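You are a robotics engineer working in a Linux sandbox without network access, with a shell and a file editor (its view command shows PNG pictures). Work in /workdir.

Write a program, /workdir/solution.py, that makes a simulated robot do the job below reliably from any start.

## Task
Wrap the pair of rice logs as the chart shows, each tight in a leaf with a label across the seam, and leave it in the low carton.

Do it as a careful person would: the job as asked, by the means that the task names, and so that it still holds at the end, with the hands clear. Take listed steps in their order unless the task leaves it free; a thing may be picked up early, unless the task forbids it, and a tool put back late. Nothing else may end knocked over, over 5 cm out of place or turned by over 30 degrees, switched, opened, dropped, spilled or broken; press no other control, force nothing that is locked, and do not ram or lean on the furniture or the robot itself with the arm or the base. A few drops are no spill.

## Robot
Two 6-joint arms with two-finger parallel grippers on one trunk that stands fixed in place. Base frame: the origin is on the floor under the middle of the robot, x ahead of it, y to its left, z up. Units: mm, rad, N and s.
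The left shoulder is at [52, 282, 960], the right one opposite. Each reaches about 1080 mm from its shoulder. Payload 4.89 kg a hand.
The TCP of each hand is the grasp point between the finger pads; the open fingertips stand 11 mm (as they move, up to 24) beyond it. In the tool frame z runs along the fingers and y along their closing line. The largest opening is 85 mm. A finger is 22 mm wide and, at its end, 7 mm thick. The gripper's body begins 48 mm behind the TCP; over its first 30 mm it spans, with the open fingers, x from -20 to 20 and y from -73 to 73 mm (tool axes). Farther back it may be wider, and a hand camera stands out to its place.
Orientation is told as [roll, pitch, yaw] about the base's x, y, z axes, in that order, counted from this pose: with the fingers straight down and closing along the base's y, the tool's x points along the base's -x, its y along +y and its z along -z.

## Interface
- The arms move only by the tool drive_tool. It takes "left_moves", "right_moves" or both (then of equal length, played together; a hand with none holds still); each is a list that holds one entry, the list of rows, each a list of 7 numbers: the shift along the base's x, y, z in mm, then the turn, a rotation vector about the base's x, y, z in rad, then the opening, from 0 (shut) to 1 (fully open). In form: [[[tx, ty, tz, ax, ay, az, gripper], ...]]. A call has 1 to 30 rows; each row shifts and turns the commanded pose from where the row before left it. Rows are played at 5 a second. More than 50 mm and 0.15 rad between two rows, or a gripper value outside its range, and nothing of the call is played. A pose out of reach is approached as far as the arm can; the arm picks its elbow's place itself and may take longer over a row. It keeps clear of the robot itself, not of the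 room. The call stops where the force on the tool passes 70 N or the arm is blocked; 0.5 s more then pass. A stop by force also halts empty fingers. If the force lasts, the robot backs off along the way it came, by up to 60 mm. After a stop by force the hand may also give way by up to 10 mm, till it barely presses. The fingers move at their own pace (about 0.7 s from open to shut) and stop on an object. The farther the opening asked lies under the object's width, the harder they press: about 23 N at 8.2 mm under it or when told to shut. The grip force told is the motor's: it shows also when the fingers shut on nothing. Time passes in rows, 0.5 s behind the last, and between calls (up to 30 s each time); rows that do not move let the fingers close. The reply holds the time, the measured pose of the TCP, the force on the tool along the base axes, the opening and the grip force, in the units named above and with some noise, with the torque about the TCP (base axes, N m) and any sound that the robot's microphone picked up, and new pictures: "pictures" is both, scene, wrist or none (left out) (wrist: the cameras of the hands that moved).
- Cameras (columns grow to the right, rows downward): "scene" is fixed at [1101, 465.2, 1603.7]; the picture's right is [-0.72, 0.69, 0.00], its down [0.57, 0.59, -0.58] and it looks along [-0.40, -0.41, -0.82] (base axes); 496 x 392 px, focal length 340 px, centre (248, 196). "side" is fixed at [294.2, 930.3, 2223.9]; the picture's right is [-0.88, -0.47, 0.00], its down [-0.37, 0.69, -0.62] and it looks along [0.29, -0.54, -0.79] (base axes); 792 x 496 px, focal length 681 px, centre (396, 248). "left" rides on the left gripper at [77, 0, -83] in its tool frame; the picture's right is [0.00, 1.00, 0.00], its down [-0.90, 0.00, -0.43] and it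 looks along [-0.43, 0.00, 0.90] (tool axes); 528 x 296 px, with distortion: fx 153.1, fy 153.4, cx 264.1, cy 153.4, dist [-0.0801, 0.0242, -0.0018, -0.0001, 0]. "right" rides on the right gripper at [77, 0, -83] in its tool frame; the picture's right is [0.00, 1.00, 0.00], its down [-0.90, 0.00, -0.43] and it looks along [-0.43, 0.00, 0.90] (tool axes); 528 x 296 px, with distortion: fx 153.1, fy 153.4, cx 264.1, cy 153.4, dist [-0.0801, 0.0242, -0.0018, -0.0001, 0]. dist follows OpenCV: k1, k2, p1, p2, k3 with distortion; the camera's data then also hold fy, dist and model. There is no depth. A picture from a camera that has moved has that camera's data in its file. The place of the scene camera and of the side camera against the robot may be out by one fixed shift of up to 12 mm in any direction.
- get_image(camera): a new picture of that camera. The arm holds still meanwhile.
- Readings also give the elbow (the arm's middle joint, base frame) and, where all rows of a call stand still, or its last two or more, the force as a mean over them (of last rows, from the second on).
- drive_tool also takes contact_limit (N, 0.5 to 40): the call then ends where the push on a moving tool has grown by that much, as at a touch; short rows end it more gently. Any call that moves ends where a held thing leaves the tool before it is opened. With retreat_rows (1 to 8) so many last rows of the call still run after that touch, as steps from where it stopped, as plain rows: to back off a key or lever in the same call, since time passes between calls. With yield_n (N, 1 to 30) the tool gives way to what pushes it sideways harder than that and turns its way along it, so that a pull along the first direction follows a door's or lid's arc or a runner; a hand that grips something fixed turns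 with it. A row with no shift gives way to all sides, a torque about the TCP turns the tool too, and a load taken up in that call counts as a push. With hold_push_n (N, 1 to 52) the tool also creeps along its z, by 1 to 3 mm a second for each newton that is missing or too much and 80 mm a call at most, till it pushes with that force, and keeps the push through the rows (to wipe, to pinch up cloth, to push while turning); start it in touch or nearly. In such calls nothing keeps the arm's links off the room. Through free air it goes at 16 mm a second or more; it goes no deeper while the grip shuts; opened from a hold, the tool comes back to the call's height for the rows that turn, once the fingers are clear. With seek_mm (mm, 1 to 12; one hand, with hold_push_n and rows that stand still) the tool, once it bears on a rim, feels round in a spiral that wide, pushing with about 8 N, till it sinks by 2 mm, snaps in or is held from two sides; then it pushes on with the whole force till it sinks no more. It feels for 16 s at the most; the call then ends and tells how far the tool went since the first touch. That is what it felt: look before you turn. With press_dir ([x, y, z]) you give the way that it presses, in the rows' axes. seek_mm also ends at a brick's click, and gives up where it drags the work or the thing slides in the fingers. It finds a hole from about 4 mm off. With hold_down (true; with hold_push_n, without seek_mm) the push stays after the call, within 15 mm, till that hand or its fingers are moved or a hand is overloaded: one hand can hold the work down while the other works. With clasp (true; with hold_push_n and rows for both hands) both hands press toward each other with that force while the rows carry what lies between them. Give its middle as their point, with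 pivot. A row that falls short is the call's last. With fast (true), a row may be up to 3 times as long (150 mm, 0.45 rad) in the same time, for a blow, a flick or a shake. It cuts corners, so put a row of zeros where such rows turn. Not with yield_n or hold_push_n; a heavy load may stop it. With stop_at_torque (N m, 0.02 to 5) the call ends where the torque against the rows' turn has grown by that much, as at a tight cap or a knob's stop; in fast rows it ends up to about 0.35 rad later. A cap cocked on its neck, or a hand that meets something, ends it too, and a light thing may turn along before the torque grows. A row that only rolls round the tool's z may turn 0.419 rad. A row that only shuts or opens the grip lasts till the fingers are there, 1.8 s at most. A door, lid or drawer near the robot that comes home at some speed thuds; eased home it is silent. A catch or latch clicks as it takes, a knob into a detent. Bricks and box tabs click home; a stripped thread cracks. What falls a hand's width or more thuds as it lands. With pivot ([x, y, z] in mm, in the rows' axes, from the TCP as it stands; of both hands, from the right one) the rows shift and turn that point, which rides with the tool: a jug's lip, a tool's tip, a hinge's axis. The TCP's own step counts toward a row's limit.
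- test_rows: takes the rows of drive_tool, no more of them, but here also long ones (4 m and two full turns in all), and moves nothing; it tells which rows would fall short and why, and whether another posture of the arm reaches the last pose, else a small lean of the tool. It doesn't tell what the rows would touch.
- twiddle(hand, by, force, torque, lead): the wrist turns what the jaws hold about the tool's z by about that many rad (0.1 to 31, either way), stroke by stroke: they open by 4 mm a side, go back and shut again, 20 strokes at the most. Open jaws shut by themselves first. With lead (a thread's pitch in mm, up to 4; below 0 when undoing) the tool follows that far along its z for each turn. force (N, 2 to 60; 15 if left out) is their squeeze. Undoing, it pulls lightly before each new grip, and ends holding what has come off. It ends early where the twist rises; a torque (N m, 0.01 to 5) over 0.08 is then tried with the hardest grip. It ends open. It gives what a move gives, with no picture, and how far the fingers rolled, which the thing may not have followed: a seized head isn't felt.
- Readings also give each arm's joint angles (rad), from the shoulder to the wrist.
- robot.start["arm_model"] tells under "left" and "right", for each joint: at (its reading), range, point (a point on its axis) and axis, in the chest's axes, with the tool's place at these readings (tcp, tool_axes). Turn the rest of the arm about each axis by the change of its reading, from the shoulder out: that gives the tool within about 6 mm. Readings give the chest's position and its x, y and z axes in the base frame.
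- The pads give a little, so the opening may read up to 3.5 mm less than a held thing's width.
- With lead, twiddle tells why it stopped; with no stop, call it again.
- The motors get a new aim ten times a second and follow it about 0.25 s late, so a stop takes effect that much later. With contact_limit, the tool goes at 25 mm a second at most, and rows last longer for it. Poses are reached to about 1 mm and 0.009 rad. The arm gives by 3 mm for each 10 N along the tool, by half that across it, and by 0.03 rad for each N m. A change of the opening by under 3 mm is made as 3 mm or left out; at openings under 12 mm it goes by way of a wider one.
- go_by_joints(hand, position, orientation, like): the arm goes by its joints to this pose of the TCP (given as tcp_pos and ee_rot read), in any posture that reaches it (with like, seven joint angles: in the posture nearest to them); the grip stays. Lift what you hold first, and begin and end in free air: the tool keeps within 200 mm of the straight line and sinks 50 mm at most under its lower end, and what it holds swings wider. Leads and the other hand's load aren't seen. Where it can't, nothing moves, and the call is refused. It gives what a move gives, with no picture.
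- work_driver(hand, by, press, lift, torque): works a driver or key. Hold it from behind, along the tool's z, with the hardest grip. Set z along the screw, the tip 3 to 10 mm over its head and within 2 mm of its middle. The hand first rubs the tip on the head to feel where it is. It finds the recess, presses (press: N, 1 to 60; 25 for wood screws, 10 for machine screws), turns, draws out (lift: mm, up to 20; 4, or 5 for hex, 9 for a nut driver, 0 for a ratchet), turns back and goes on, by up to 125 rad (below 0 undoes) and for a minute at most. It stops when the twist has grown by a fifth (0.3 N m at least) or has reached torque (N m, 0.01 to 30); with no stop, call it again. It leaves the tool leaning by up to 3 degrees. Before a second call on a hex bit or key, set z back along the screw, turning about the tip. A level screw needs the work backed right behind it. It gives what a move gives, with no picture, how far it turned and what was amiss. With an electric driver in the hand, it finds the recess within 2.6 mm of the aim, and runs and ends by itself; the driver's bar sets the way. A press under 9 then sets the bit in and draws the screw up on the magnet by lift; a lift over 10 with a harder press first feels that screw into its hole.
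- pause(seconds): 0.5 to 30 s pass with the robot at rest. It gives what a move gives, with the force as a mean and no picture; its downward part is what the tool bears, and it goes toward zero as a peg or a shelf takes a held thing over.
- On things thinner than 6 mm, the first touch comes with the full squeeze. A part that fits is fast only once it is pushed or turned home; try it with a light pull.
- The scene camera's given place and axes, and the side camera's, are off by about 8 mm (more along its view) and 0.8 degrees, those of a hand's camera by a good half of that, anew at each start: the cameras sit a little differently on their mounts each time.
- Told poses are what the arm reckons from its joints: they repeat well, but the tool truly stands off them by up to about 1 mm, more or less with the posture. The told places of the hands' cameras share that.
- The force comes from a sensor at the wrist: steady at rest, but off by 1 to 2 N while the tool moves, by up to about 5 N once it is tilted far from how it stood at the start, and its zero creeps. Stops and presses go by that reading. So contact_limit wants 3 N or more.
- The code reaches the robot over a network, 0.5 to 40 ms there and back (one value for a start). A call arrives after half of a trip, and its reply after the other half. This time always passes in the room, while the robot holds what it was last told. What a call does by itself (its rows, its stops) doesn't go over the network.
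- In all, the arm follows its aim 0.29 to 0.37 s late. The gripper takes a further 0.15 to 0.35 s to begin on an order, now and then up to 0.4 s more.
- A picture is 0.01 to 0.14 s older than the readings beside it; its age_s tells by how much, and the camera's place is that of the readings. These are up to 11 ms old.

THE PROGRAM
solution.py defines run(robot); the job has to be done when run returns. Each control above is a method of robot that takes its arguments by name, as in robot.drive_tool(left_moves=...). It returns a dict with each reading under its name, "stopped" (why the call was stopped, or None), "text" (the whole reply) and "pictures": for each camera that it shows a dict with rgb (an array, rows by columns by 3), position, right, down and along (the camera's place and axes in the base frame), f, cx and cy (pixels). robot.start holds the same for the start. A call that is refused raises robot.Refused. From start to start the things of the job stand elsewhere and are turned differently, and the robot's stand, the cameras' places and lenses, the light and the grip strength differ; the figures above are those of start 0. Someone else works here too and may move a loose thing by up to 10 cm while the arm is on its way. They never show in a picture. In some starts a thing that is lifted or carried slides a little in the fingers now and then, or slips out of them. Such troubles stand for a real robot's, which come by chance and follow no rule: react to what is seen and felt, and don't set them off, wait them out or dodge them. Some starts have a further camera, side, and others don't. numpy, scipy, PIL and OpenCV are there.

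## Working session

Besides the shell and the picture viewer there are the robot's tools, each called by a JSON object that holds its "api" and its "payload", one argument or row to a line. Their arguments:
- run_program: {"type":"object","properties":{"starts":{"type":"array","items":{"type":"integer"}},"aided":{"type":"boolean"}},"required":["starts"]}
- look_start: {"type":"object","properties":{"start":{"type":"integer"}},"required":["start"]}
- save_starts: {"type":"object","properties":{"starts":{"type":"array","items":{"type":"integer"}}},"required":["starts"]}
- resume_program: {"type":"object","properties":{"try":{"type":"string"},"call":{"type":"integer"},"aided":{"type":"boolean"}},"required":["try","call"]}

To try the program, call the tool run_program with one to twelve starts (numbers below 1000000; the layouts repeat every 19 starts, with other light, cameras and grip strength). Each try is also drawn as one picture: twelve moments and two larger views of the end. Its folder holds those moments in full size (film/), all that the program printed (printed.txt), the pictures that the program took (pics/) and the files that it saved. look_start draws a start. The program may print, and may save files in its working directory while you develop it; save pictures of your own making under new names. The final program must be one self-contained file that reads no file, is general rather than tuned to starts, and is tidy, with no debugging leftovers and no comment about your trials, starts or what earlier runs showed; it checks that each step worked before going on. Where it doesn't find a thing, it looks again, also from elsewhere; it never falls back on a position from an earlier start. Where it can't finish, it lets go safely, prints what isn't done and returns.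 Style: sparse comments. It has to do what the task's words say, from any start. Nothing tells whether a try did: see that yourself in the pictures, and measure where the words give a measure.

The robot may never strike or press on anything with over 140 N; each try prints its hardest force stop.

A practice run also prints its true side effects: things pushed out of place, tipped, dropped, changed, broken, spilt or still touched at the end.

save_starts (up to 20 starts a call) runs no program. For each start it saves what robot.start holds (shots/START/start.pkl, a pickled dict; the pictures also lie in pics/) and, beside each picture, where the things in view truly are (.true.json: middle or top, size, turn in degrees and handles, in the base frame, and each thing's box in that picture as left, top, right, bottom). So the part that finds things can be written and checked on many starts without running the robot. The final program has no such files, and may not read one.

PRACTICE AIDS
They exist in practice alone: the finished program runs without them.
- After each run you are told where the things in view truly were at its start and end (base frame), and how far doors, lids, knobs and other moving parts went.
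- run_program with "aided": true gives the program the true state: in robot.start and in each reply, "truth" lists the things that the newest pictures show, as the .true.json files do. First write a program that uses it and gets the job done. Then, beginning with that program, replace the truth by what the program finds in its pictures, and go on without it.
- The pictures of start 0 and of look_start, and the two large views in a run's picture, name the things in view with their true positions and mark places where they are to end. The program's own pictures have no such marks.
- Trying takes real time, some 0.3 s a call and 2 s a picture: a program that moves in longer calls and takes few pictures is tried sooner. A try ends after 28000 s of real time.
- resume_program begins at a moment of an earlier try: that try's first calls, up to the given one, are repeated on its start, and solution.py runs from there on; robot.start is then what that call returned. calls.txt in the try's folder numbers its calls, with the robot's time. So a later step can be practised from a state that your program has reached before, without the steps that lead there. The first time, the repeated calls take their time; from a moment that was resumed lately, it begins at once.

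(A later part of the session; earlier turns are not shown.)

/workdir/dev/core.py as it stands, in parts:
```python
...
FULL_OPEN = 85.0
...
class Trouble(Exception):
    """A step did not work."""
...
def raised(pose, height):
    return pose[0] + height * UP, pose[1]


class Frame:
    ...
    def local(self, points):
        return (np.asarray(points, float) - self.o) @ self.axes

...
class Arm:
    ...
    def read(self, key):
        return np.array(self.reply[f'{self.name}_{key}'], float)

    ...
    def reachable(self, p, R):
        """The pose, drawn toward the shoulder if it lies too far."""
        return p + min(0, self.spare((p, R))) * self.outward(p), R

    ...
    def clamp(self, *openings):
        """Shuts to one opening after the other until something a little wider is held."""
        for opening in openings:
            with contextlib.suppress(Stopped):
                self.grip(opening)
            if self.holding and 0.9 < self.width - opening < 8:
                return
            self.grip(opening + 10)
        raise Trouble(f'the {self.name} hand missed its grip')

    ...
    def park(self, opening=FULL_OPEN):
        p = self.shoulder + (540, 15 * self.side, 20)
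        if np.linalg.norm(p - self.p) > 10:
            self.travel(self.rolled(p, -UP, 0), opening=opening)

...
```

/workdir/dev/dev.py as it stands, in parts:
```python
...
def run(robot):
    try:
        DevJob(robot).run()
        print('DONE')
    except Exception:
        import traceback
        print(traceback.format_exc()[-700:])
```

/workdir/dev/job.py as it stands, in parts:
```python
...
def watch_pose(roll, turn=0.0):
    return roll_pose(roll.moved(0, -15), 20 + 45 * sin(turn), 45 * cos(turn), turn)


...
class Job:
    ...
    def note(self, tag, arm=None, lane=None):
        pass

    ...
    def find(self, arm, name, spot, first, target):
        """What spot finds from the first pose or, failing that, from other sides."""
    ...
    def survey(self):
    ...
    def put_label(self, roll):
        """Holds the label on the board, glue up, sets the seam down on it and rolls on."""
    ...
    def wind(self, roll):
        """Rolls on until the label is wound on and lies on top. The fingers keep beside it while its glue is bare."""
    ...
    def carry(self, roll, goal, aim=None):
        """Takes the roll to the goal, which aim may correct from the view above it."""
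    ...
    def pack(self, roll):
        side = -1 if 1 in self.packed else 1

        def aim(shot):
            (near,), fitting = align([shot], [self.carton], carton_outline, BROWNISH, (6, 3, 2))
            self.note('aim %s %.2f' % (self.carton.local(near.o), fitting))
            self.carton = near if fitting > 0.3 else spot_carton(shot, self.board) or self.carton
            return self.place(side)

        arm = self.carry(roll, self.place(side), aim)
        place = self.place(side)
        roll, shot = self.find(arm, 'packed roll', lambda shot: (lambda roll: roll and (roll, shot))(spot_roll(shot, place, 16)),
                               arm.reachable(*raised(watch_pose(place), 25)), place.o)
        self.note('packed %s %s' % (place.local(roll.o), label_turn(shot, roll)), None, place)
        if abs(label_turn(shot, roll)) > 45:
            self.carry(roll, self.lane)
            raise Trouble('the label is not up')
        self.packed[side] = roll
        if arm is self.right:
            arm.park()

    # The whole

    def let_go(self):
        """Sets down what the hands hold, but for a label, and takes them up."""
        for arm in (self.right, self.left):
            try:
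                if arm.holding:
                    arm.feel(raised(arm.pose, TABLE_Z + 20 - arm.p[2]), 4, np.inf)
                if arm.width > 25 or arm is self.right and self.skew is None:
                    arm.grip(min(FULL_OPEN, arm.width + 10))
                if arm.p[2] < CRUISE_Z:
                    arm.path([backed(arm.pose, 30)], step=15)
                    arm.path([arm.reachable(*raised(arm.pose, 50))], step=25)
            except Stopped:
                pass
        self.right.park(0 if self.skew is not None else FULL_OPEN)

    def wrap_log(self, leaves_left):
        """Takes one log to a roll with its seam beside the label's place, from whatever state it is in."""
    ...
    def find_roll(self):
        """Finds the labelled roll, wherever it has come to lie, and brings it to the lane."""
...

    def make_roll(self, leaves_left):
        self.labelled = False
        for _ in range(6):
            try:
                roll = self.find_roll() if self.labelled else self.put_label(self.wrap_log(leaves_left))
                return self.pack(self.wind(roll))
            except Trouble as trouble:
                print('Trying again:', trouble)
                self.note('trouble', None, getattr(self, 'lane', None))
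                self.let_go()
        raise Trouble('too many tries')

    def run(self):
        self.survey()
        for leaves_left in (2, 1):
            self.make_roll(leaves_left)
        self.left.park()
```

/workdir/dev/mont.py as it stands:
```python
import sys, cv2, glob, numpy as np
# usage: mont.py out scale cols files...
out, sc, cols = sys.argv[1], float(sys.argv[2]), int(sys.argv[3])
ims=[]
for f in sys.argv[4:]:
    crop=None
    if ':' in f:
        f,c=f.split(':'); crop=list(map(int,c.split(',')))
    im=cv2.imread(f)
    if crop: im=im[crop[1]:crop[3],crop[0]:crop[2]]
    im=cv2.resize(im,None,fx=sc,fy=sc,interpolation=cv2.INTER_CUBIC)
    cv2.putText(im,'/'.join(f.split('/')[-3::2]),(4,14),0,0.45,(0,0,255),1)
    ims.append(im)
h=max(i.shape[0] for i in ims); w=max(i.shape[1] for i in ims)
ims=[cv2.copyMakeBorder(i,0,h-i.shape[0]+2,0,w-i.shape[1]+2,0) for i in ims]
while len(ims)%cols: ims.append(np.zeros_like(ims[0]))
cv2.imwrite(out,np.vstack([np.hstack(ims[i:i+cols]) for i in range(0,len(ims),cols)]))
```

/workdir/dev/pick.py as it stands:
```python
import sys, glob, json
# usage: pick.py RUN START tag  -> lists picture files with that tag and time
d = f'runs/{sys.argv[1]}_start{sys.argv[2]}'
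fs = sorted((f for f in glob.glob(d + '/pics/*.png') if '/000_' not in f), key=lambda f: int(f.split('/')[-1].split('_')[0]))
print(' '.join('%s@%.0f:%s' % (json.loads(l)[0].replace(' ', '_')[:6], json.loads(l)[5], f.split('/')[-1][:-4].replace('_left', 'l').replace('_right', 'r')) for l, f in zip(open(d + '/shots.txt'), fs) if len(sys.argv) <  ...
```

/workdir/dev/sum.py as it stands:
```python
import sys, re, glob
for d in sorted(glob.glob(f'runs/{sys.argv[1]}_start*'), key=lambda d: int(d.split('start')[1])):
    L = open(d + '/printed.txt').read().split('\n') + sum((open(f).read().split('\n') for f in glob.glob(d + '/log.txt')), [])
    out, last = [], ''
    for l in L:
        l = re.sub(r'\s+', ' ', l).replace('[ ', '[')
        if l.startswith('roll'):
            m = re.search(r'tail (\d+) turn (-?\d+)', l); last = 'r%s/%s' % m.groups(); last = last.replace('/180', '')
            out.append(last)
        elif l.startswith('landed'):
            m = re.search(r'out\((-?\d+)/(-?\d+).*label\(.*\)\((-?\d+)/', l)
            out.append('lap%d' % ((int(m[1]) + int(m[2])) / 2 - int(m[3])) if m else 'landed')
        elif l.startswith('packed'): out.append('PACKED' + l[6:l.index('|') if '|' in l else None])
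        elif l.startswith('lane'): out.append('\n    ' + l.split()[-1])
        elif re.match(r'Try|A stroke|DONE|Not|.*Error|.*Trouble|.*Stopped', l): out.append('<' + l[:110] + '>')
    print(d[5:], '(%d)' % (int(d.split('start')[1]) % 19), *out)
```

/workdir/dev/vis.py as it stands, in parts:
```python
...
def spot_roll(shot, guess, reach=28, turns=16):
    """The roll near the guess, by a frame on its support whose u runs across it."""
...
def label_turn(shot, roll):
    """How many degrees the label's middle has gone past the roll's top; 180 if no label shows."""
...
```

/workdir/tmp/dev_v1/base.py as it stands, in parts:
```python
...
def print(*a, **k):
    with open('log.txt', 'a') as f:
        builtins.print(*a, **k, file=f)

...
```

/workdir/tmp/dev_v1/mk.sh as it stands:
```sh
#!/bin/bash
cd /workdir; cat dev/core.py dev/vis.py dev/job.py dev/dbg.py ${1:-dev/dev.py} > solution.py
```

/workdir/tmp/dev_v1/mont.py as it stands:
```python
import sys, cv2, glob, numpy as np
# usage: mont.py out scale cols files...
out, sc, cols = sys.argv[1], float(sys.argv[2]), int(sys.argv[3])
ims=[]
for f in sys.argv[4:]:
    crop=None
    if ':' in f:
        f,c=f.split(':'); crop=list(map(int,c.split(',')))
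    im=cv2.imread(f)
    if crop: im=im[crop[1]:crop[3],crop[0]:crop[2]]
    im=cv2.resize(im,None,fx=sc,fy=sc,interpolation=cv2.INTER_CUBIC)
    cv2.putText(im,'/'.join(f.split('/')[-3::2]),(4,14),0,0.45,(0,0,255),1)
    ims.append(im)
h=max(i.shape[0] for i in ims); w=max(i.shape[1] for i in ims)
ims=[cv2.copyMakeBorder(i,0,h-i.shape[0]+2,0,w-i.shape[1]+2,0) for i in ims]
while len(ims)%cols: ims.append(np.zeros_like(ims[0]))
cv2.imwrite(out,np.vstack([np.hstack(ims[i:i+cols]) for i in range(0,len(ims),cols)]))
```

```bash
cd /workdir; python3 - <<'E'
s = open('dev/job.py').read()
i, j = s.index("        arm = self.carry(roll, self.place(side), aim)"), s.index("    # The whole")
s = s[:i] + '''        arm = self.carry(roll, self.place(side), aim)
        for side in [side, *self.packed]:
            self.inspect(arm, side)
        if arm is self.right:
            arm.park()

    def inspect(self, arm, side):
        """Counts a roll as packed if it lies in its place with the label up."""
        def spot(shot):
            roll = spot_roll(shot, place, 16)
            return roll and (roll, label_turn(shot, roll))
        place = self.place(side)
        self.packed.pop(side, None)
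        roll, turn = self.find(arm, 'packed roll', spot, arm.reachable(*raised(watch_pose(place), 25)), place.o)
        self.note('packed %s %s' % (place.local(roll.o), turn), None, place)
        if abs(turn) > 40:
            self.carry(roll, self.lane)
            raise Trouble('the label is not up')
        self.packed[side] = roll

''' + s[j:]
i = s.index("    def make_roll")
s = s[:i] + '''    def make_roll(self, leaves_left):
        self.labelled = False
        for tries_left in range(5, -1, -1):
            try:
                roll = self.find_roll() if self.labelled else self.put_label(self.wrap_log(leaves_left))
                return self.pack(self.wind(roll))
            except Trouble as trouble:
                if not tries_left:
                    raise
                print('Trying again:', trouble)
                self.note('trouble', None, getattr(self, 'lane', None))
                self.let_go()

    def run(self):
        try:
            self.survey()
            for leaves_left in (2, 1):
                self.make_roll(leaves_left)
            print('Both rolls are wrapped, labelled and in the carton.')
        except (Trouble, self.robot.Refused) as trouble:
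            print(f'Not done: {2 - len(self.packed)} of the two rolls not wrapped, labelled and packed, since {trouble}.')
            self.let_go()
        with contextlib.suppress(Stopped):
            self.left.park()
'''
s = s.replace('''        for arm in (self.right, self.left):
            try:
                if arm.holding:''', '''        for arm in (self.right, self.left):
            with contextlib.suppress(Stopped):
                if arm.holding:''').replace('''            except Stopped:
                pass
        self.right.park(0 if self.skew is not None else FULL_OPEN)''', '''        with contextlib.suppress(Stopped):
            self.right.park(0 if self.skew is not None else FULL_OPEN)''')
open('dev/job.py', 'w').write(s)
s = open('dev/dev.py').read()
s = s.replace("        print('DONE')\n", "")
open('dev/dev.py', 'w').write(s)
s = open('dev/sum.py').read()
s = s.replace("Try|A stroke|DONE|", "Try|A stroke|DONE|Both|").replace("print(d[5:], '(%d)' % (int(d.split('start')[1]) % 19), *out)", "print(d[5:], '(%d)' % (int(d.split('start')[1]) % 19), *out[:45])").replace('l[:110]', 'l[:60]')
open('dev/sum.py', 'w').write(s)
E
cat dev/dry2.py; dev/mk.sh; time python3 dev/dry2.py 2 9 | tail -5
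```

```text
# kinematic dry run with the finders replaced by the truth
import sys, pickle, numpy as np
sys.path.insert(0, 'dev')
from lay import things
ns = {}
for f in ('core', 'vis', 'job', 'kin'): exec(open(f'dev/{f}.py').read(), ns)
globals().update({k: v for k, v in ns.items() if not k.startswith('__')})
np.set_printoptions(precision=1, suppress=True, linewidth=200)
class Fake:
    class Refused(Exception): pass
    def __init__(s, n):
        s.start = pickle.load(open(f'shots/{n}/start.pkl', 'rb'))
        s.k = {a: Kin(s.start, a) for a in ('left', 'right')}
        s.q = {a: s.k[a].q0.copy() for a in s.k}
        s.p = {a: np.array(s.start[a + '_tcp_pos'], float) for a in s.k}
        s.R = {a: Rot.from_euler('xyz', s.start[a + '_ee_rot']).as_matrix() @ TOOL_DOWN for a in s.k}
        s.w = {a: 85 for a in s.k}; s.t = 0; s.n = 0; s.arm = {a: Arm(s, a) for a in s.k}; s.worst = (99,); s.close = (999,)
    def reply(s):
        r = dict(s.start); r['stopped'] = None; r['t'] = s.t
        for a in s.k: r[a + '_tcp_pos'] = s.p[a]; r[a + '_ee_rot'] = Rot.from_matrix(s.R[a] @ TOOL_DOWN).as_euler('xyz')
        for a in s.k: r[a + '_gripper_width'] = s.w[a] + 1; r[a + '_gripper_force'] = 5
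        return r
    def get_image(s, camera): return s.reply()
    def drive_tool(s, **kw):
        import inspect
        where = [f.function for f in inspect.stack(0)[3:6]]
        s.n += 1
        for a in s.k:
            for row in kw.get(a + '_moves', [[]])[0]:
                assert np.linalg.norm(row[:3]) <= 50 and np.linalg.norm(row[3:6]) <= 0.15 and 0 <= row[6] <= 1
                s.w[a] = row[6] * 85; s.p[a] = s.p[a] + row[:3]; s.R[a] = Rot.from_rotvec(row[3:6]).as_matrix() @ s.R[a]; s.t += 0.2
                sp = s.arm[a].spare((s.p[a], s.R[a])); roll = s.arm[a].roll_of(s.p[a], s.R[a])
                s.worst = min(s.worst, (round(sp), a, where))
                if abs(roll) > 170: print('ROLL', a, where, roll)
                seg = lambda n: s.p[n] - np.linspace(0, 300, 11)[:, None] * s.R[n][:, 2]
                s.close = min(s.close, (round(np.linalg.norm(seg('left')[2:, None] - seg('right')[2:], axis=2).min()), a, where))
        s.t += 0.5
        return s.reply()
def go(n):
    T = things(n); get = lambda s: [t for t in T if s in t['name'] and 'centre' in t]
    uniq = lambda L: [t for i, t in enumerate(L) if all(np.linalg.norm(np.array(t['centre']) - u['centre']) > 5 for u in L[:i])]
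    lv = [Frame(t['centre'], heading(np.array(t['own_corners'])[[0, 3]].sum(0) - np.array(t['own_corners'])[[1, 2]].sum(0))) for t in sorted(uniq(get('leaf')), key=lambda t: -t['centre'][1])]
    logs = [Frame((*t['centre'][:2], 744), t['yaw']) for t in uniq(get('log'))]
    k = np.array([t['own_corners'] for t in uniq(get('sticky label'))]); across = k[1].mean(0) - k[0].mean(0); across *= np.sign(across[0])
    holder = Frame((*k[:, :2].mean((0, 1))[:2], 740), heading(across) + 90)
    c = get('carton')[0]
    fake = Fake(n); job = ns['Job'](fake)
    st = dict(strokes=0)
    def sl(shot, frame, a, b):
        if a == (-70, 70): return []
        return list(logs[len(job.packed):]) if frame.o[2] < 750 else [frame.moved(ns['LOG_ON_LEAF'])]
    def sh(*a): return holder, list(LABEL_PLACES[len(job.packed):])
    def sb(shot, guess): return guess
    sh.fit = (0, 0); sb.fit = 0
    out = []
    stroke = job.stroke
    def counted(*a, **k): st['strokes'] += 1; return stroke(*a, **k)
    job.stroke = counted
    job.look = lambda *a: None
    ns.update(spot_leaves=lambda s, *a: lv[len(job.packed):], align=lambda s, f, *a, **k: (f, 1), spot_logs=sl, spot_carton=lambda *a: Frame((*c['centre'][:2], 740), c['yaw']),
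              spot_blue=lambda s: holder, spot_holder=sh, spot_roll=lambda s, g, *a: g, spot_board=sb, supported=lambda s, b, t: t, spot_label=lambda s, g: g,
              tail_of=lambda *a: (41, 26, 17, 17, 17, 17)[st['strokes'] % 6], label_turn=lambda *a: 180 if st['strokes'] % 6 else 0,
              print=lambda *a, **k: out.append(a))
    job.note = lambda tag, *a: out.append((tag,)) if tag.split()[0] in ('spare',) else None
    job.run()
    print(n, 't%.0f' % fake.t, fake.n, fake.worst, fake.close, '\n    ', *[' '.join(map(str, o)) + ';' for o in out])
for n in (map(int, sys.argv[1:]) if sys.argv[1:] else range(19)): go(n)
2 t407 235 (0, 'right', ['travel', 'put_label', 'make_roll']) (153, 'right', ['grip', 'put_label', 'make_roll']) 
     spare [(10, 'left'), (-5, 'right')]; spare [(-19, 'left'), (10, 'right')]; Both rolls are wrapped, labelled and in the carton.;
9 t389 228 (13, 'right', ['travel', 'find', 'survey']) (154, 'right', ['grip', 'put_label', 'make_roll']) 
     spare [(10, 'left'), (-153, 'right')]; spare [(10, 'left'), (-95, 'right')]; Both rolls are wrapped, labelled and in the carton.;
real	0m5.820s
user	0m5.946s
sys	0m0.042s
```

{"api": "run_program", "payload": {
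  "starts": [323,324,326,329,333,335,337,338]
}}

```text
start 323: the program ran to its end; ended at 380 s after 215 calls; force stops 0; side effects: none; picture: runs/040_start323/film.png
truly, at the start (base frame, mm): low carton top [732.0, -216.0, 744.0], turned -65.0 degrees; long banana leaf middle [794.0, 118.0, 765.0], its own corners [[879.0, 147.0, 765.0], [714.0, 159.0, 765.0], [709.0, 89.0, 765.0], [874.0, 77.0, 765.0]], 100% lying open; long banana leaf middle [785.0, -2.0, 765.0], its own corners [[870.0, 27.0, 765.0], [705.0, 40.0, 765.0], [700.0, -30.0, 765.0], [865.0, -43.0, 765.0]], 100% lying open; sticky rice log middle [785.0, 369.0, 760.0], turned 2.0 degrees; sticky rice log middle [855.0, 371.0, 760.0], turned 2.0 degrees; sticky label middle [892.0, -252.0, 834.0], its own corners [[871.0, -263.0, 858.0], [896.0, -275.0, 858.0], [913.0, -242.0, 809.0], [888.0, -230.0, 809.0]], 73% lying open; sticky label middle [941.0, -276.0, 834.0], its own corners [[920.0, -287.0, 858.0], [945.0, -300.0, 858.0], [961.0, -266.0, 809.0], [936.0, -254.0, 809.0]], 70% lying open; low carton middle [732.0, -216.0, 760.0], turned -65.0 degrees; small blue tray middle [820.0, 370.0, 745.0], turned -88.0 degrees; wrapping board middle [817.0, 56.0, 752.0], turned -94.0 degrees
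truly, at the end (base frame, mm): low carton top [732.0, -216.0, 744.0], turned -65.0 degrees; long banana leaf middle [745.0, -243.0, 763.0], its own corners [[775.0, -222.0, 781.0], [777.0, -235.0, 747.0], [716.0, -269.0, 747.0], [713.0, -254.0, 782.0]], 26% lying open; long banana leaf middle [807.0, 177.0, 760.0], its own corners [[823.0, 90.0, 765.0], [860.0, 245.0, 740.0], [792.0, 261.0, 740.0], [755.0, 106.0, 766.0]], 100% lying open; sticky rice log middle [746.0, -238.0, 761.0], turned -65.0 degrees; sticky rice log middle [797.0, 146.0, 782.0], turned -104.0 degrees; sticky label middle [741.0, -237.0, 771.0], its own corners [[746.0, -217.0, 754.0], [722.0, -231.0, 755.0], [738.0, -262.0, 767.0], [763.0, -250.0, 766.0]], 71% lying open; sticky label middle [941.0, -276.0, 834.0], its own corners [[920.0, -287.0, 858.0], [945.0, -300.0, 858.0], [961.0, -266.0, 809.0], [936.0, -254.0, 809.0]], 70% lying open; small blue tray middle [820.0, 370.0, 745.0], turned -88.0 degrees; low carton middle [732.0, -216.0, 760.0], turned -65.0 degrees

start 324: the program ran to its end; ended at 557 s after 324 calls; force stops 0; side effects: none; picture: runs/040_start324/film.png
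truly, at the start (base frame, mm): low carton top [727.0, -326.0, 744.0], turned -90.0 degrees; long banana leaf middle [846.0, -6.0, 765.0], its own corners [[932.0, 20.0, 765.0], [768.0, 38.0, 765.0], [760.0, -31.0, 765.0], [924.0, -49.0, 765.0]], 100% lying open; long banana leaf middle [833.0, -125.0, 765.0], its own corners [[919.0, -99.0, 765.0], [755.0, -81.0, 765.0], [747.0, -151.0, 765.0], [911.0, -169.0, 765.0]], 100% lying open; sticky rice log middle [768.0, 198.0, 760.0], turned -8.0 degrees; sticky rice log middle [837.0, 188.0, 760.0], turned -8.0 degrees; sticky label middle [908.0, -400.0, 834.0], its own corners [[887.0, -411.0, 858.0], [913.0, -423.0, 858.0], [929.0, -390.0, 809.0], [903.0, -378.0, 809.0]], 70% lying open; sticky label middle [957.0, -423.0, 834.0], its own corners [[936.0, -434.0, 858.0], [962.0, -446.0, 858.0], [977.0, -412.0, 809.0], [952.0, -401.0, 809.0]], 69% lying open; small blue tray middle [803.0, 193.0, 745.0], turned -98.0 degrees; low carton middle [727.0, -326.0, 760.0], turned -90.0 degrees
truly, at the end (base frame, mm): low carton top [727.0, -326.0, 744.0], turned -90.0 degrees; long banana leaf middle [728.0, -357.0, 761.0], its own corners [[767.0, -360.0, 780.0], [760.0, -360.0, 745.0], [690.0, -363.0, 745.0], [697.0, -359.0, 782.0]], 28% lying open; long banana leaf middle [725.0, -301.0, 765.0], its own corners [[763.0, -293.0, 787.0], [757.0, -315.0, 756.0], [688.0, -318.0, 755.0], [693.0, -293.0, 782.0]], 27% lying open; sticky rice log middle [729.0, -353.0, 761.0], turned -90.0 degrees; sticky rice log middle [724.0, -299.0, 761.0], turned 96.0 degrees; sticky label middle [727.0, -353.0, 772.0], its own corners [[742.0, -334.0, 761.0], [714.0, -334.0, 759.0], [712.0, -373.0, 761.0], [740.0, -372.0, 760.0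]], 67% lying open; sticky label middle [723.0, -293.0, 772.0], its own corners [[739.0, -281.0, 752.0], [711.0, -282.0, 750.0], [709.0, -317.0, 773.0], [737.0, -316.0, 774.0]], 69% lying open; low carton middle [727.0, -326.0, 760.0], turned -90.0 degrees; small blue tray middle [803.0, 193.0, 745.0], turned -98.0 degrees; label holder middle [962.0, -350.0, 791.0], turned -25.0 degrees

start 326: the program ran to its end; ended at 1133 s after 754 calls; force stops 0; side effects: none; picture: runs/040_start326/film.png
truly, at the start (base frame, mm): low carton top [723.0, -159.0, 744.0], turned -96.0 degrees; long banana leaf middle [810.0, 235.0, 765.0], its own corners [[897.0, 252.0, 765.0], [736.0, 286.0, 765.0], [722.0, 218.0, 765.0], [883.0, 184.0, 765.0]], 100% lying open; long banana leaf middle [785.0, 118.0, 765.0], its own corners [[873.0, 135.0, 765.0], [711.0, 169.0, 765.0], [697.0, 100.0, 765.0], [858.0, 66.0, 765.0]], 100% lying open; sticky rice log middle [831.0, 481.0, 760.0], turned -24.0 degrees; sticky rice log middle [895.0, 453.0, 760.0], turned -24.0 degrees; sticky label middle [938.0, -150.0, 834.0], its own corners [[922.0, -167.0, 858.0], [950.0, -170.0, 858.0], [954.0, -133.0, 809.0], [926.0, -130.0, 809.0]], 69% lying open; sticky label middle [992.0, -156.0, 834.0], its own corners [[976.0, -173.0, 858.0], [1003.0, -176.0, 858.0], [1008.0, -139.0, 809.0], [980.0, -136.0, 809.0]], 69% lying open; low carton middle [723.0, -159.0, 760.0], turned -96.0 degrees
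truly, at the end (base frame, mm): low carton top [723.0, -159.0, 744.0], turned -96.0 degrees; long banana leaf middle [719.0, -191.0, 763.0], its own corners [[758.0, -193.0, 781.0], [750.0, -205.0, 747.0], [680.0, -196.0, 748.0], [689.0, -182.0, 781.0]], 27% lying open; long banana leaf middle [784.0, 162.0, 779.0], its own corners [[821.0, 163.0, 765.0], [814.0, 185.0, 770.0], [746.0, 170.0, 771.0], [753.0, 148.0, 766.0]], 28% lying open; sticky rice log middle [721.0, -187.0, 761.0], turned -96.0 degrees; sticky rice log middle [802.0, 165.0, 783.0], turned -89.0 degrees; sticky label middle [718.0, -184.0, 771.0], its own corners [[736.0, -171.0, 756.0], [708.0, -168.0, 754.0], [700.0, -205.0, 767.0], [728.0, -208.0, 765.0]], 71% lying open; sticky label middle [784.0, 159.0, 769.0], its own corners [[805.0, 134.0, 771.0], [777.0, 128.0, 775.0], [765.0, 175.0, 776.0], [791.0, 185.0, 779.0]], 93% lying open; small blue tray middle [863.0, 467.0, 745.0], turned -113.0 degrees; low carton middle [723.0, -159.0, 760.0], turned -96.0 degrees; wrapping board middle [824.0, 171.0, 752.0], turned -102.0 degrees

start 329: the program ran to its end; ended at 509 s after 282 calls; force stops 0; side effects: none; picture: runs/040_start329/film.png
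truly, at the start (base frame, mm): low carton top [799.0, -318.0, 744.0], turned -72.0 degrees; long banana leaf middle [813.0, 70.0, 765.0], its own corners [[899.0, 96.0, 765.0], [735.0, 114.0, 765.0], [727.0, 45.0, 765.0], [891.0, 26.0, 765.0]], 100% lying open; long banana leaf middle [800.0, -49.0, 765.0], its own corners [[886.0, -23.0, 765.0], [722.0, -5.0, 765.0], [714.0, -75.0, 765.0], [878.0, -93.0, 765.0]], 100% lying open; sticky rice log middle [735.0, 303.0, 760.0], turned 10.0 degrees; sticky rice log middle [804.0, 315.0, 760.0], turned 10.0 degrees; sticky label middle [1008.0, -240.0, 834.0], its own corners [[987.0, -251.0, 858.0], [1012.0, -264.0, 858.0], [1029.0, -230.0, 809.0], [1003.0, -218.0, 809.0]], 72% lying open; sticky label middle [1057.0, -264.0, 834.0], its own corners [[1036.0, -275.0, 858.0], [1061.0, -287.0, 858.0], [1077.0, -254.0, 809.0], [1052.0, -241.0, 809.0]], 71% lying open; low carton middle [799.0, -318.0, 760.0], turned -72.0 degrees; small blue tray middle [770.0, 309.0, 745.0], turned -80.0 degrees; wrapping board middle [834.0, 8.0, 752.0], turned -96.0 degrees
truly, at the end (base frame, mm): low carton top [799.0, -318.0, 744.0], turned -72.0 degrees; long banana leaf middle [808.0, -348.0, 762.0], its own corners [[849.0, -337.0, 779.0], [839.0, -341.0, 745.0], [774.0, -366.0, 746.0], [781.0, -353.0, 783.0]], 28% lying open; long banana leaf middle [791.0, -298.0, 763.0], its own corners [[828.0, -285.0, 782.0], [825.0, -296.0, 748.0], [759.0, -319.0, 748.0], [760.0, -302.0, 782.0]], 27% lying open; sticky rice log middle [791.0, -293.0, 761.0], turned -73.0 degrees; sticky rice log middle [810.0, -343.0, 761.0], turned -71.0 degrees; sticky label middle [806.0, -343.0, 772.0], its own corners [[815.0, -320.0, 759.0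], [789.0, -330.0, 757.0], [797.0, -367.0, 765.0], [823.0, -358.0, 762.0]], 72% lying open; sticky label middle [788.0, -295.0, 773.0], its own corners [[797.0, -272.0, 762.0], [770.0, -280.0, 761.0], [779.0, -317.0, 761.0], [806.0, -309.0, 760.0]], 72% lying open; small blue tray middle [769.0, 310.0, 745.0], turned -80.0 degrees; low carton middle [799.0, -318.0, 760.0], turned -72.0 degrees

start 333: the program ran to its end; ended at 477 s after 269 calls; force stops 0; side effects: none; picture: runs/040_start333/film.png
truly, at the start (base frame, mm): low carton top [765.0, -138.0, 744.0], turned -90.0 degrees; long banana leaf middle [836.0, 237.0, 765.0], its own corners [[913.0, 282.0, 765.0], [749.0, 261.0, 765.0], [758.0, 191.0, 765.0], [922.0, 212.0, 765.0]], 100% lying open; long banana leaf middle [851.0, 118.0, 765.0], its own corners [[928.0, 163.0, 765.0], [765.0, 142.0, 765.0], [773.0, 72.0, 765.0], [937.0, 93.0, 765.0]], 100% lying open; sticky rice log middle [773.0, 450.0, 760.0], turned 9.0 degrees; sticky rice log middle [842.0, 461.0, 760.0], turned 9.0 degrees; sticky label middle [919.0, -151.0, 834.0], its own corners [[902.0, -167.0, 858.0], [929.0, -172.0, 858.0], [936.0, -136.0, 809.0], [909.0, -130.0, 809.0]], 69% lying open; sticky label middle [972.0, -161.0, 834.0], its own corners [[955.0, -177.0, 858.0], [982.0, -182.0, 858.0], [989.0, -146.0, 809.0], [962.0, -141.0, 809.0]], 71% lying open; low carton middle [765.0, -138.0, 760.0], turned -90.0 degrees; small blue tray middle [808.0, 455.0, 745.0], turned -81.0 degrees; wrapping board middle [870.0, 181.0, 752.0], turned -83.0 degrees
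truly, at the end (base frame, mm): low carton top [765.0, -138.0, 744.0], turned -90.0 degrees; long banana leaf middle [762.0, -168.0, 763.0], its own corners [[800.0, -163.0, 782.0], [793.0, -177.0, 746.0], [724.0, -179.0, 749.0], [731.0, -160.0, 781.0]], 27% lying open; long banana leaf middle [764.0, -114.0, 762.0], its own corners [[802.0, -115.0, 782.0], [796.0, -118.0, 745.0], [726.0, -119.0, 745.0], [732.0, -112.0, 783.0]], 26% lying open; sticky rice log middle [763.0, -164.0, 761.0], turned -90.0 degrees; sticky rice log middle [768.0, -110.0, 761.0], turned -91.0 degrees; sticky label middle [761.0, -163.0, 772.0], its own corners [[775.0, -147.0, 756.0], [747.0, -147.0, 756.0], [746.0, -183.0, 765.0], [774.0, -183.0, 764.0]], 64% lying open; sticky label middle [763.0, -112.0, 772.0], its own corners [[779.0, -93.0, 763.0], [751.0, -93.0, 762.0], [748.0, -128.0, 759.0], [776.0, -129.0, 758.0]], 65% lying open; small blue tray middle [807.0, 457.0, 745.0], turned -81.0 degrees; low carton middle [765.0, -138.0, 760.0], turned -90.0 degrees; wrapping board middle [871.0, 181.0, 752.0], turned -83.0 degrees

start 335: the program ran to its end; ended at 530 s after 294 calls; force stops 0; side effects: none; picture: runs/040_start335/film.png
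truly, at the start (base frame, mm): low carton top [743.0, -251.0, 744.0], turned -64.0 degrees; long banana leaf middle [794.0, 76.0, 765.0], its own corners [[868.0, 127.0, 765.0], [706.0, 94.0, 765.0], [720.0, 25.0, 765.0], [882.0, 58.0, 765.0]], 100% lying open; long banana leaf middle [818.0, -41.0, 765.0], its own corners [[892.0, 9.0, 765.0], [730.0, -24.0, 765.0], [745.0, -92.0, 765.0], [906.0, -59.0, 765.0]], 100% lying open; sticky rice log middle [711.0, 286.0, 760.0], turned 14.0 degrees; sticky rice log middle [779.0, 303.0, 760.0], turned 14.0 degrees; sticky label middle [910.0, -309.0, 834.0], its own corners [[889.0, -321.0, 858.0], [915.0, -332.0, 858.0], [930.0, -298.0, 809.0], [904.0, -287.0, 809.0]], 70% lying open; sticky label middle [959.0, -330.0, 834.0], its own corners [[939.0, -342.0, 858.0], [965.0, -353.0, 858.0], [979.0, -319.0, 809.0], [954.0, -308.0, 809.0]], 71% lying open; low carton middle [743.0, -251.0, 760.0], turned -64.0 degrees; small blue tray middle [745.0, 295.0, 745.0], turned -76.0 degrees; wrapping board middle [833.0, 23.0, 752.0], turned -78.0 degrees; label holder middle [961.0, -257.0, 791.0], turned -23.0 degrees
truly, at the end (base frame, mm): low carton top [743.0, -251.0, 744.0], turned -64.0 degrees; long banana leaf middle [757.0, -278.0, 763.0], its own corners [[794.0, -260.0, 782.0], [788.0, -271.0, 747.0], [727.0, -305.0, 747.0], [729.0, -285.0, 781.0]], 28% lying open; long banana leaf middle [731.0, -230.0, 764.0], its own corners [[763.0, -207.0, 781.0], [765.0, -226.0, 749.0], [702.0, -258.0, 751.0], [699.0, -237.0, 781.0]], 27% lying open; sticky rice log middle [756.0, -274.0, 761.0], turned -64.0 degrees; sticky rice log middle [730.0, -226.0, 761.0], turned -64.0 degrees; sticky label middle [753.0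, -274.0, 772.0], its own corners [[758.0, -252.0, 759.0], [734.0, -265.0, 758.0], [750.0, -299.0, 763.0], [775.0, -286.0, 764.0]], 71% lying open; sticky label middle [727.0, -223.0, 771.0], its own corners [[735.0, -205.0, 753.0], [710.0, -218.0, 751.0], [724.0, -251.0, 772.0], [748.0, -237.0, 770.0]], 70% lying open; small blue tray middle [744.0, 295.0, 745.0], turned -76.0 degrees; low carton middle [743.0, -251.0, 760.0], turned -64.0 degrees

start 337: the program ran to its end; ended at 492 s after 278 calls; force stops 0; side effects: none; picture: runs/040_start337/film.png
truly, at the start (base frame, mm): low carton top [736.0, -224.0, 744.0], turned -89.0 degrees; long banana leaf middle [785.0, 99.0, 765.0], its own corners [[858.0, 151.0, 765.0], [697.0, 116.0, 765.0], [712.0, 48.0, 765.0], [873.0, 83.0, 765.0]], 100% lying open; long banana leaf middle [810.0, -18.0, 765.0], its own corners [[884.0, 34.0, 765.0], [722.0, -1.0, 765.0], [737.0, -69.0, 765.0], [898.0, -35.0, 765.0]], 100% lying open; sticky rice log middle [702.0, 295.0, 760.0], turned -1.0 degrees; sticky rice log middle [772.0, 293.0, 760.0], turned -1.0 degrees; sticky label middle [886.0, -259.0, 834.0], its own corners [[865.0, -268.0, 858.0], [889.0, -282.0, 858.0], [907.0, -249.0, 809.0], [883.0, -236.0, 809.0]], 71% lying open; sticky label middle [933.0, -285.0, 834.0], its own corners [[912.0, -295.0, 858.0], [936.0, -308.0, 858.0], [954.0, -276.0, 809.0], [930.0, -262.0, 809.0]], 71% lying open; low carton middle [736.0, -224.0, 760.0], turned -89.0 degrees
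truly, at the end (base frame, mm): low carton top [736.0, -224.0, 744.0], turned -89.0 degrees; long banana leaf middle [735.0, -256.0, 764.0], its own corners [[775.0, -251.0, 784.0], [765.0, -263.0, 747.0], [695.0, -268.0, 750.0], [705.0, -249.0, 782.0]], 28% lying open; long banana leaf middle [735.0, -202.0, 762.0], its own corners [[776.0, -203.0, 784.0], [766.0, -211.0, 747.0], [697.0, -211.0, 748.0], [706.0, -198.0, 781.0]], 29% lying open; sticky rice log middle [737.0, -198.0, 761.0], turned -90.0 degrees; sticky rice log middle [734.0, -252.0, 761.0], turned -89.0 degrees; sticky label middle [732.0, -251.0, 773.0], its own corners [[748.0, -233.0, 759.0], [720.0, -235.0, 757.0], [717.0, -271.0, 765.0], [745.0, -271.0, 763.0]], 69% lying open; sticky label middle [732.0, -199.0, 772.0], its own corners [[748.0, -179.0, 763.0], [720.0, -179.0, 760.0], [717.0, -217.0, 760.0], [745.0, -217.0, 759.0]], 72% lying open; small blue tray middle [737.0, 295.0, 745.0], turned -91.0 degrees; low carton middle [736.0, -224.0, 760.0], turned -89.0 degrees

start 338: the program ran to its end; ended at 506 s after 282 calls; force stops 0; side effects: none; picture: runs/040_start338/film.png
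truly, at the start (base frame, mm): low carton top [761.0, -61.0, 744.0], turned -87.0 degrees; long banana leaf middle [809.0, 287.0, 765.0], its own corners [[889.0, 327.0, 765.0], [724.0, 318.0, 765.0], [728.0, 248.0, 765.0], [893.0, 257.0, 765.0]], 100% lying open; long banana leaf middle [815.0, 167.0, 765.0], its own corners [[895.0, 207.0, 765.0], [731.0, 198.0, 765.0], [734.0, 128.0, 765.0], [899.0, 137.0, 765.0]], 100% lying open; sticky rice log middle [750.0, 493.0, 760.0], turned 2.0 degrees; sticky rice log middle [820.0, 495.0, 760.0], turned 2.0 degrees; sticky label middle [886.0, -100.0, 834.0], its own corners [[863.0, -108.0, 858.0], [886.0, -124.0, 858.0], [908.0, -93.0, 809.0], [885.0, -77.0, 809.0]], 73% lying open; sticky label middle [930.0, -131.0, 834.0], its own corners [[908.0, -138.0, 858.0], [931.0, -154.0, 858.0], [952.0, -124.0, 809.0], [929.0, -108.0, 809.0]], 73% lying open; low carton middle [761.0, -61.0, 760.0], turned -87.0 degrees; small blue tray middle [785.0, 494.0, 745.0], turned -88.0 degrees; wrapping board middle [839.0, 229.0, 752.0], turned -87.0 degrees
truly, at the end (base frame, mm): low carton top [761.0, -61.0, 744.0], turned -87.0 degrees; long banana leaf middle [763.0, -94.0, 763.0], its own corners [[800.0, -97.0, 784.0], [796.0, -99.0, 747.0], [726.0, -103.0, 746.0], [730.0, -97.0, 783.0]], 28% lying open; long banana leaf middle [759.0, -39.0, 760.0], its own corners [[796.0, -49.0, 776.0], [791.0, -30.0, 745.0], [722.0, -35.0, 745.0], [726.0, -50.0, 777.0]], 25% lying open; sticky rice log middle [764.0, -89.0, 761.0], turned -87.0 degrees; sticky rice log middle [759.0, -35.0, 762.0], turned -88.0 degrees; sticky label middle [763.0, -90.0, 773.0], its own corners [[777.0, -70.0, 762.0], [749.0, -71.0, 761.0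], [749.0, -110.0, 761.0], [777.0, -108.0, 761.0]], 71% lying open; sticky label middle [757.0, -40.0, 771.0], its own corners [[771.0, -18.0, 769.0], [743.0, -19.0, 768.0], [743.0, -55.0, 752.0], [771.0, -53.0, 752.0]], 71% lying open; small blue tray middle [785.0, 494.0, 745.0], turned -88.0 degrees; wrapping board middle [839.0, 229.0, 752.0], turned -87.0 degrees
```

```bash
cd /workdir; python3 dev/sum.py 040 | cut -c1-520; tail -22 runs/040_start323/log.txt | cut -c1-150
```

```text
040_start323 (0) 
    left r38 r22 r22 landed r17 r13 r15 r13/-117 r14/-63 r15/0 PACKED [-1. 0.3 0. ] 0 
    left r33 <Trying again: the leaf has come open> <Trying again: the leaf has slid off the board> <Trying again: the leaf has slid off the board> <Trying again: the leaf has slid off the board> <Trying again: the leaf has slid off the board> <Not done: 1 of the two rolls not wrapped, labelled and packe>
040_start324 (1) 
    right r35 r19 r18 landed r15 r15 r15 r13/-107 r14/-45 r14/0 PACKED [0.7 1. 0. ] 0 <Trying again: the log is not in sight> <Trying again: the log is not in sight> <Trying again: the log is not in sight> 
    right r32 r21 r20 landed r15 r15 r16 r15 r14 r13/-72 r15/0 PACKED [2. 0.6 0. ] 0 PACKED [0.9 0.6 0. ] 0 <Both rolls are wrapped, labelled and in the carton.>
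040_start326 (3) 
    left r33 r19 r19 landed r16 r15 r15 r13 r13/-63 r14/0 PACKED [1.7 -0.9 0. ] 0 
    left r41 r25 r25 landed r32 r16 <A stroke failed: the left hand missed its grip> r21 r23 r19 r22 r16 r25 r22 r18 r21 <A stroke failed: the left hand missed its grip> r19 <Trying again: the label does not come up> r23 r17 <A stroke failed: the left hand missed its grip> r22 r18 r23 r18 r22 r18 r22 r18 r22 r17
040_start329 (6) 
    left r36 r20 r20 landed r18 r15 r12 r12/-116 r13/-56 r15/0 PACKED [0.4 -0.9 0. ] 0 
    right r34 r19 r19 landed r20 r14 r15 r13 r14/-51 r15/0 PACKED [-0.2 -1.5 0. ] 0 PACKED [0.5 -0.5 0. ] 0 <Both rolls are wrapped, labelled and in the carton.>
040_start333 (10) 
    left r37 r23 r23 landed r20 r13 r16 r12/-109 r13/-51 r16/0 PACKED [-0.4 -1.8 0. ] 0 
    left r37 r21 r21 landed r20 r15 r15 r12/-108 r14/-36 r13/0 PACKED [-1.2 -0.7 0. ] 0 PACKED [-0.6 -2.2 0. ] 0 <Both rolls are wrapped, labelled and in the carton.>
040_start335 (12) <Trying again: the left hand missed its grip> 
    left r33 r19 r19 landed r16 r13 r13 r12/-117 r14/-56 r14/0 PACKED [0.4 1.7 0. ] 0 
    right r36 r21 r21 landed r19 r13 r16 r14 r13/-58 <A stroke failed: stopped in row 8 (left hand): the force on > r17/0 PACKED [-1.3 -0.6 0. ] 0 PACKED [0.3 1.6 0. ] 0 <Both rolls are wrapped, labelled and in the carton.>
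040_start337 (14) 
    left r39 r20 r20 landed r20 r13 r14 r12/-116 r12/-57 r15/0 PACKED [0.9 0.1 0. ] 0 
    left r34 r19 r19 landed r18 r12 r15 r12 r13/-45 r14/0 PACKED [-1.8 -1.3 0. ] 0 PACKED [1.3 0.2 0. ] 0 <Both rolls are wrapped, labelled and in the carton.>
040_start338 (15) 
    left r32 r20 r20 landed r14 r15 r13 r12/-117 r15/-53 r15/0 PACKED [1. 0.7 0. ] 0 
    left r34 r19 r20 landed r16 r15 r14 r13/-119 r15/-60 r13/-25 r15/0 PACKED [1.2 -0.9 0. ] 0 PACKED [1.6 0.4 0. ] 0 <Both rolls are wrapped, labelled and in the carton.>
bed fit 0.99
bed [29.7  2.7] 1.4
spare [(10, 'left'), (10, 'right')]
lane [-32.  52.] -103 left
hung t307 Fz-2 w42.0 g0
fold t311 Fz1 w34.8 g6
hung t320 Fz-0 w34.8 g5
hung t326 Fz2 w36.8 g13
drawn t330 Fz6 w35.6 g10
roll [-19.1   1.8] yaw -1.8 tail 33 turn 180 fit 1.00 0.96
take t343 Fz8 w36.0 g8
Trying again: the leaf has come open
trouble
Trying again: the leaf has slid off the board
trouble
Trying again: the leaf has slid off the board
trouble
Trying again: the leaf has slid off the board
trouble
Trying again: the leaf has slid off the board
trouble
Not done: 1 of the two rolls not wrapped, labelled and packed, since the leaf has slid off the board.
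```

```bash
cd /workdir; python3 dev/pick.py 040 323 325 365; python3 - <<'E'
import json
for l in open('/workdir/runs/040_start323/trace.txt'):
    r=json.loads(l)
    if 325<r[2]<360 and r[0]=='left': print(r[1][:2],*r[2:9], r[9] or '')
E
python3 dev/pick.py 040 326 395 500; python3 dev/pick.py 040 324 250 330
```

```text
roll@337:217l roll@358:227l log@363:233l
['tuck', 'roll_up'] 325.5 [785.4, 92.3, 805.9] [0.9, -0.5, -0.3] [0.2, 0.3, -0.0] [-1.0, -6.7, 1.8] 36.8 12.9 
['tuck', 'roll_up'] 328.0 [788.2, 104.7, 798.3] [0.9, -1.0, 1.3] [0.2, 0.1, 0.1] [-0.5, -4.5, 4.6] 35.6 10.1 
['tuck', 'roll_up'] 329.9 [791.8, 120.3, 798.3] [0.3, -2.0, 1.2] [-0.2, 0.3, 0.1] [-0.7, -6.9, 5.7] 35.6 10.3 
['grip', 'tuck'] 332.6 [791.8, 120.3, 798.3] [-0.0, -2.4, 1.9] [-0.2, 0.3, 0.1] [-0.4, -4.2, 2.7] 41.6 0.0 
['tuck', 'roll_up'] 335.1 [785.3, 92.0, 828.3] [0.1, -0.3, -0.6] [-0.2, 0.3, 0.1] [-0.6, -4.5, 0.8] 41.6 0.1 
['travel', 'find'] 337.0 [774.3, 111.3, 847.7] [0.4, -0.6, -1.0] [-0.1, 0.0, -0.2] [0.5, -0.6, 0.0] 84.8 0.0 
['travel', 'take'] 338.8 [801.1, 152.5, 831.7] [0.2, 0.7, -0.1] [-0.0, 0.1, 0.2] [0.8, 2.4, 0.0] 46.0 0.0 
['feel', 'take'] 341.1 [797.6, 137.1, 799.3] [-0.2, -0.3, 0.8] [-0.0, 0.1, -0.4] [0.7, 2.0, 2.1] 46.4 1.2 
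['grip', 'clamp'] 342.9 [797.6, 137.1, 799.3] [-0.2, -1.4, 4.5] [-0.2, -0.1, -0.4] [-0.5, -2.7, 8.0] 36.0 8.3 
['turn', 'stroke'] 347.6 [798.6, 149.6, 800.2] [2.9, 1.9, 4.2] [0.5, -0.5, 0.1] [1.5, 0.6, 11.6] 38.7 4.0 
['grip', 'release'] 354.3 [798.6, 149.6, 800.2] [3.6, 0.8, 6.6] [0.6, -0.7, 0.1] [-1.2, -2.9, 3.4] 48.8 0.6 
['release', 'stroke'] 355.6 [796.4, 140.1, 828.6] [0.8, 1.8, -1.8] [0.3, 0.0, 0.1] [-0.2, -2.2, -0.1] 44.5 0.1 
['travel', 'find'] 357.6 [780.9, 139.5, 847.7] [1.0, 1.3, -1.7] [0.2, -0.1, 0.1] [0.3, -0.3, 0.0] 85.2 0.0 
['grip', 'let_go'] 359.5 [781.9, 140.8, 846.0] [0.0, 0.0, -0.1] [0.0, 0.0, 0.0] [0.5, 0.0, -0.2] 85.2 0.1 
roll@404:270l roll@416:278l roll@429:287l roll@440:295l roll@453:304l roll@466:312l roll@477:321l roll@488:329l
roll@255:172r aim@264:179r packed@272:186r log@277:189l log@279:191l log@282:193l log@286:198l log@288:200l log@291:202l log@295:206l log@297:208l log@300:210l log@304:215l log@306:217l log@309:219l log@311:221l log@312:223l log@314:225l leaf_w@329:237l
```

```bash
cd /workdir; a=runs/040_start323/pics; b=runs/040_start326/pics; ls $b | grep -A0 "2[56][0-9]_left.png" | tr '\n' ' '; python3 dev/mont.py tmp/m.png 1.55 3 $a/217_left.png:100,40,420,250 $a/227_left.png:100,40,420,250 $a/233_left.png:100,40,420,250 $b/25[0-9]_left.png:100,40,420,250 2>/dev/null; python3 dev/pick.py 040 326 320 404
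```

```text
253_left.png -- 261_left.png roll@327:221l next_l@331:224r roll@349:234l roll@382:253l roll@393:261l
```

```bash
cd /workdir; a=runs/040_start323/pics; b=runs/040_start326/pics; c=:100,40,420,250; python3 dev/mont.py tmp/m.png 1.55 3 $a/217_left.png$c $a/227_left.png$c $a/233_left.png$c $b/234_left.png$c $b/253_left.png$c $b/261_left.png$c $b/270_left.png$c $b/278_left.png$c $b/287_left.png$c; awk '/^lane/{n++} n==2' runs/040_start326/log.txt | head -22 | cut -c1-120;  python3 - <<'E'
import json
for l in open('/workdir/runs/040_start326/trace.txt'):
    r=json.loads(l)
    if 349<r[2]<394 and r[0]=='left': print(r[1][:2],*r[2:9], r[9] or '')
E
```

```text
lane [-36.  12.] -106 left
hung t286 Fz-1 w40.4 g1
fold t290 Fz1 w34.8 g6
hung t298 Fz0 w34.8 g6
hung t304 Fz1 w36.4 g14
drawn t308 Fz4 w35.6 g12
roll [-20.2   3.2] yaw 0.2 tail 41 turn 180 fit 1.00 0.98
take t319 Fz5 w36.8 g14
roll [-44.2  -2.1] yaw -0.7 tail 25 turn 180 fit 1.00 1.00
label skew 4 t337 Fz-2 w1.2 g31
roll [-43.9  -2. ] yaw -0.3 tail 25 turn 180 fit 1.00 1.00
laid (array([-13.9,  -1.2]), np.float64(0.3)) fit 1.00 1.00
take t354 Fz0 w36.8 g14
landed t360 Fz0 w36.8 g14
roll [-6.2 -0.3] yaw 1.5 tail 32 turn 180 fit 1.00 0.96
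take t387 Fz-0 w36.0 g11
roll [9.8 0.5] yaw -0.4 tail 16 turn 180 fit 1.00 0.79
A stroke failed: the left hand missed its grip
roll [7.4 3. ] yaw 10.9 tail 21 turn 180 fit 1.00 0.98
take t410 Fz1 w35.2 g7
roll [8.5 0.8] yaw 4.8 tail 23 turn 180 fit 1.00 0.96
take t421 Fz0 w34.8 g5
['travel', 'find'] 349.4 [782.2, 218.2, 847.7] [-0.2, -0.5, -0.7] [0.0, 0.4, -0.0] [0.2, 0.3, 0.3] 85.2 0.0 
['travel', 'take'] 351.1 [809.1, 255.8, 831.7] [-0.1, 0.4, 0.2] [0.2, -0.2, 0.0] [0.0, 0.4, -0.3] 46.4 0.0 
['feel', 'take'] 353.3 [804.7, 240.7, 799.3] [0.6, 0.4, -0.6] [-0.2, -0.1, 0.1] [-0.3, 0.8, -0.3] 46.4 0.1 
['grip', 'clamp'] 354.5 [804.7, 240.7, 799.3] [0.1, 0.2, -0.3] [-0.4, -0.2, 0.1] [0.6, 1.1, 0.5] 36.8 14.3 
['put_label', 'make_roll'] 357.1 [791.1, 190.4, 848.2] [0.8, 0.5, -0.5] [0.1, 0.1, 0.1] [-0.1, 1.3, -0.7] 36.8 13.7 
['put_label', 'make_roll'] 360.5 [796.3, 208.7, 798.5] [0.5, -0.7, -0.6] [-0.2, 0.0, -0.0] [-0.6, -2.8, 0.3] 36.8 14.2 
['turn', 'put_label'] 361.5 [795.1, 204.6, 799.3] [0.8, -0.8, -0.1] [-0.1, 0.2, -0.1] [-1.0, -1.8, 1.0] 36.8 14.4 
['turn', 'put_label'] 369.4 [793.4, 198.5, 800.5] [0.9, -0.1, 0.4] [-0.3, -0.0, -0.0] [-0.5, 0.7, 0.7] 37.2 14.6 
['grip', 'release'] 371.0 [793.4, 198.5, 800.5] [0.8, -0.1, -0.4] [-0.3, -0.0, -0.0] [-0.1, 0.7, -0.1] 44.0 0.1 
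['release', 'put_label'] 372.0 [795.6, 206.5, 829.3] [0.7, -0.1, -0.4] [-0.4, -0.1, -0.0] [0.4, 0.7, 0.0] 44.0 0.1 
['travel', 'find'] 381.6 [767.3, 160.9, 845.2] [1.1, 0.1, -0.7] [-0.1, -0.2, -0.0] [-0.6, 0.5, 0.4] 85.2 0.1 
['travel', 'take'] 383.7 [772.9, 227.0, 831.7] [-0.3, -0.5, 0.4] [0.0, 0.1, -0.1] [0.2, 0.5, 0.5] 46.4 0.0 
['feel', 'take'] 385.9 [768.5, 211.8, 799.3] [-0.6, 0.5, -1.0] [0.1, 0.2, -0.1] [0.0, 1.4, 0.0] 46.4 0.1 
['grip', 'clamp'] 387.1 [768.5, 211.8, 799.3] [-0.4, 0.5, -0.5] [0.1, 0.2, 0.4] [-0.4, 1.1, -0.2] 36.0 10.6 
['turn', 'stroke'] 389.1 [760.7, 183.7, 800.2] [-0.1, 0.3, 0.3] [-0.0, -0.2, 0.3] [-1.1, 0.8, 2.1] 35.6 9.7 
['grip', 'release'] 390.9 [760.7, 183.7, 800.2] [-0.1, 0.4, 0.2] [0.0, -0.1, 0.3] [-0.9, 0.5, 0.9] 44.4 0.1 
['release', 'stroke'] 392.1 [758.0, 174.3, 828.6] [-0.0, 0.8, -0.5] [0.0, -0.2, 0.2] [-0.9, 0.4, 0.3] 44.4 0.1 
['travel', 'find'] 393.4 [764.9, 149.3, 845.2] [-0.2, 0.8, -0.6] [0.0, 0.1, 0.3] [-0.7, -0.2, 0.6] 85.2 0.1 
```

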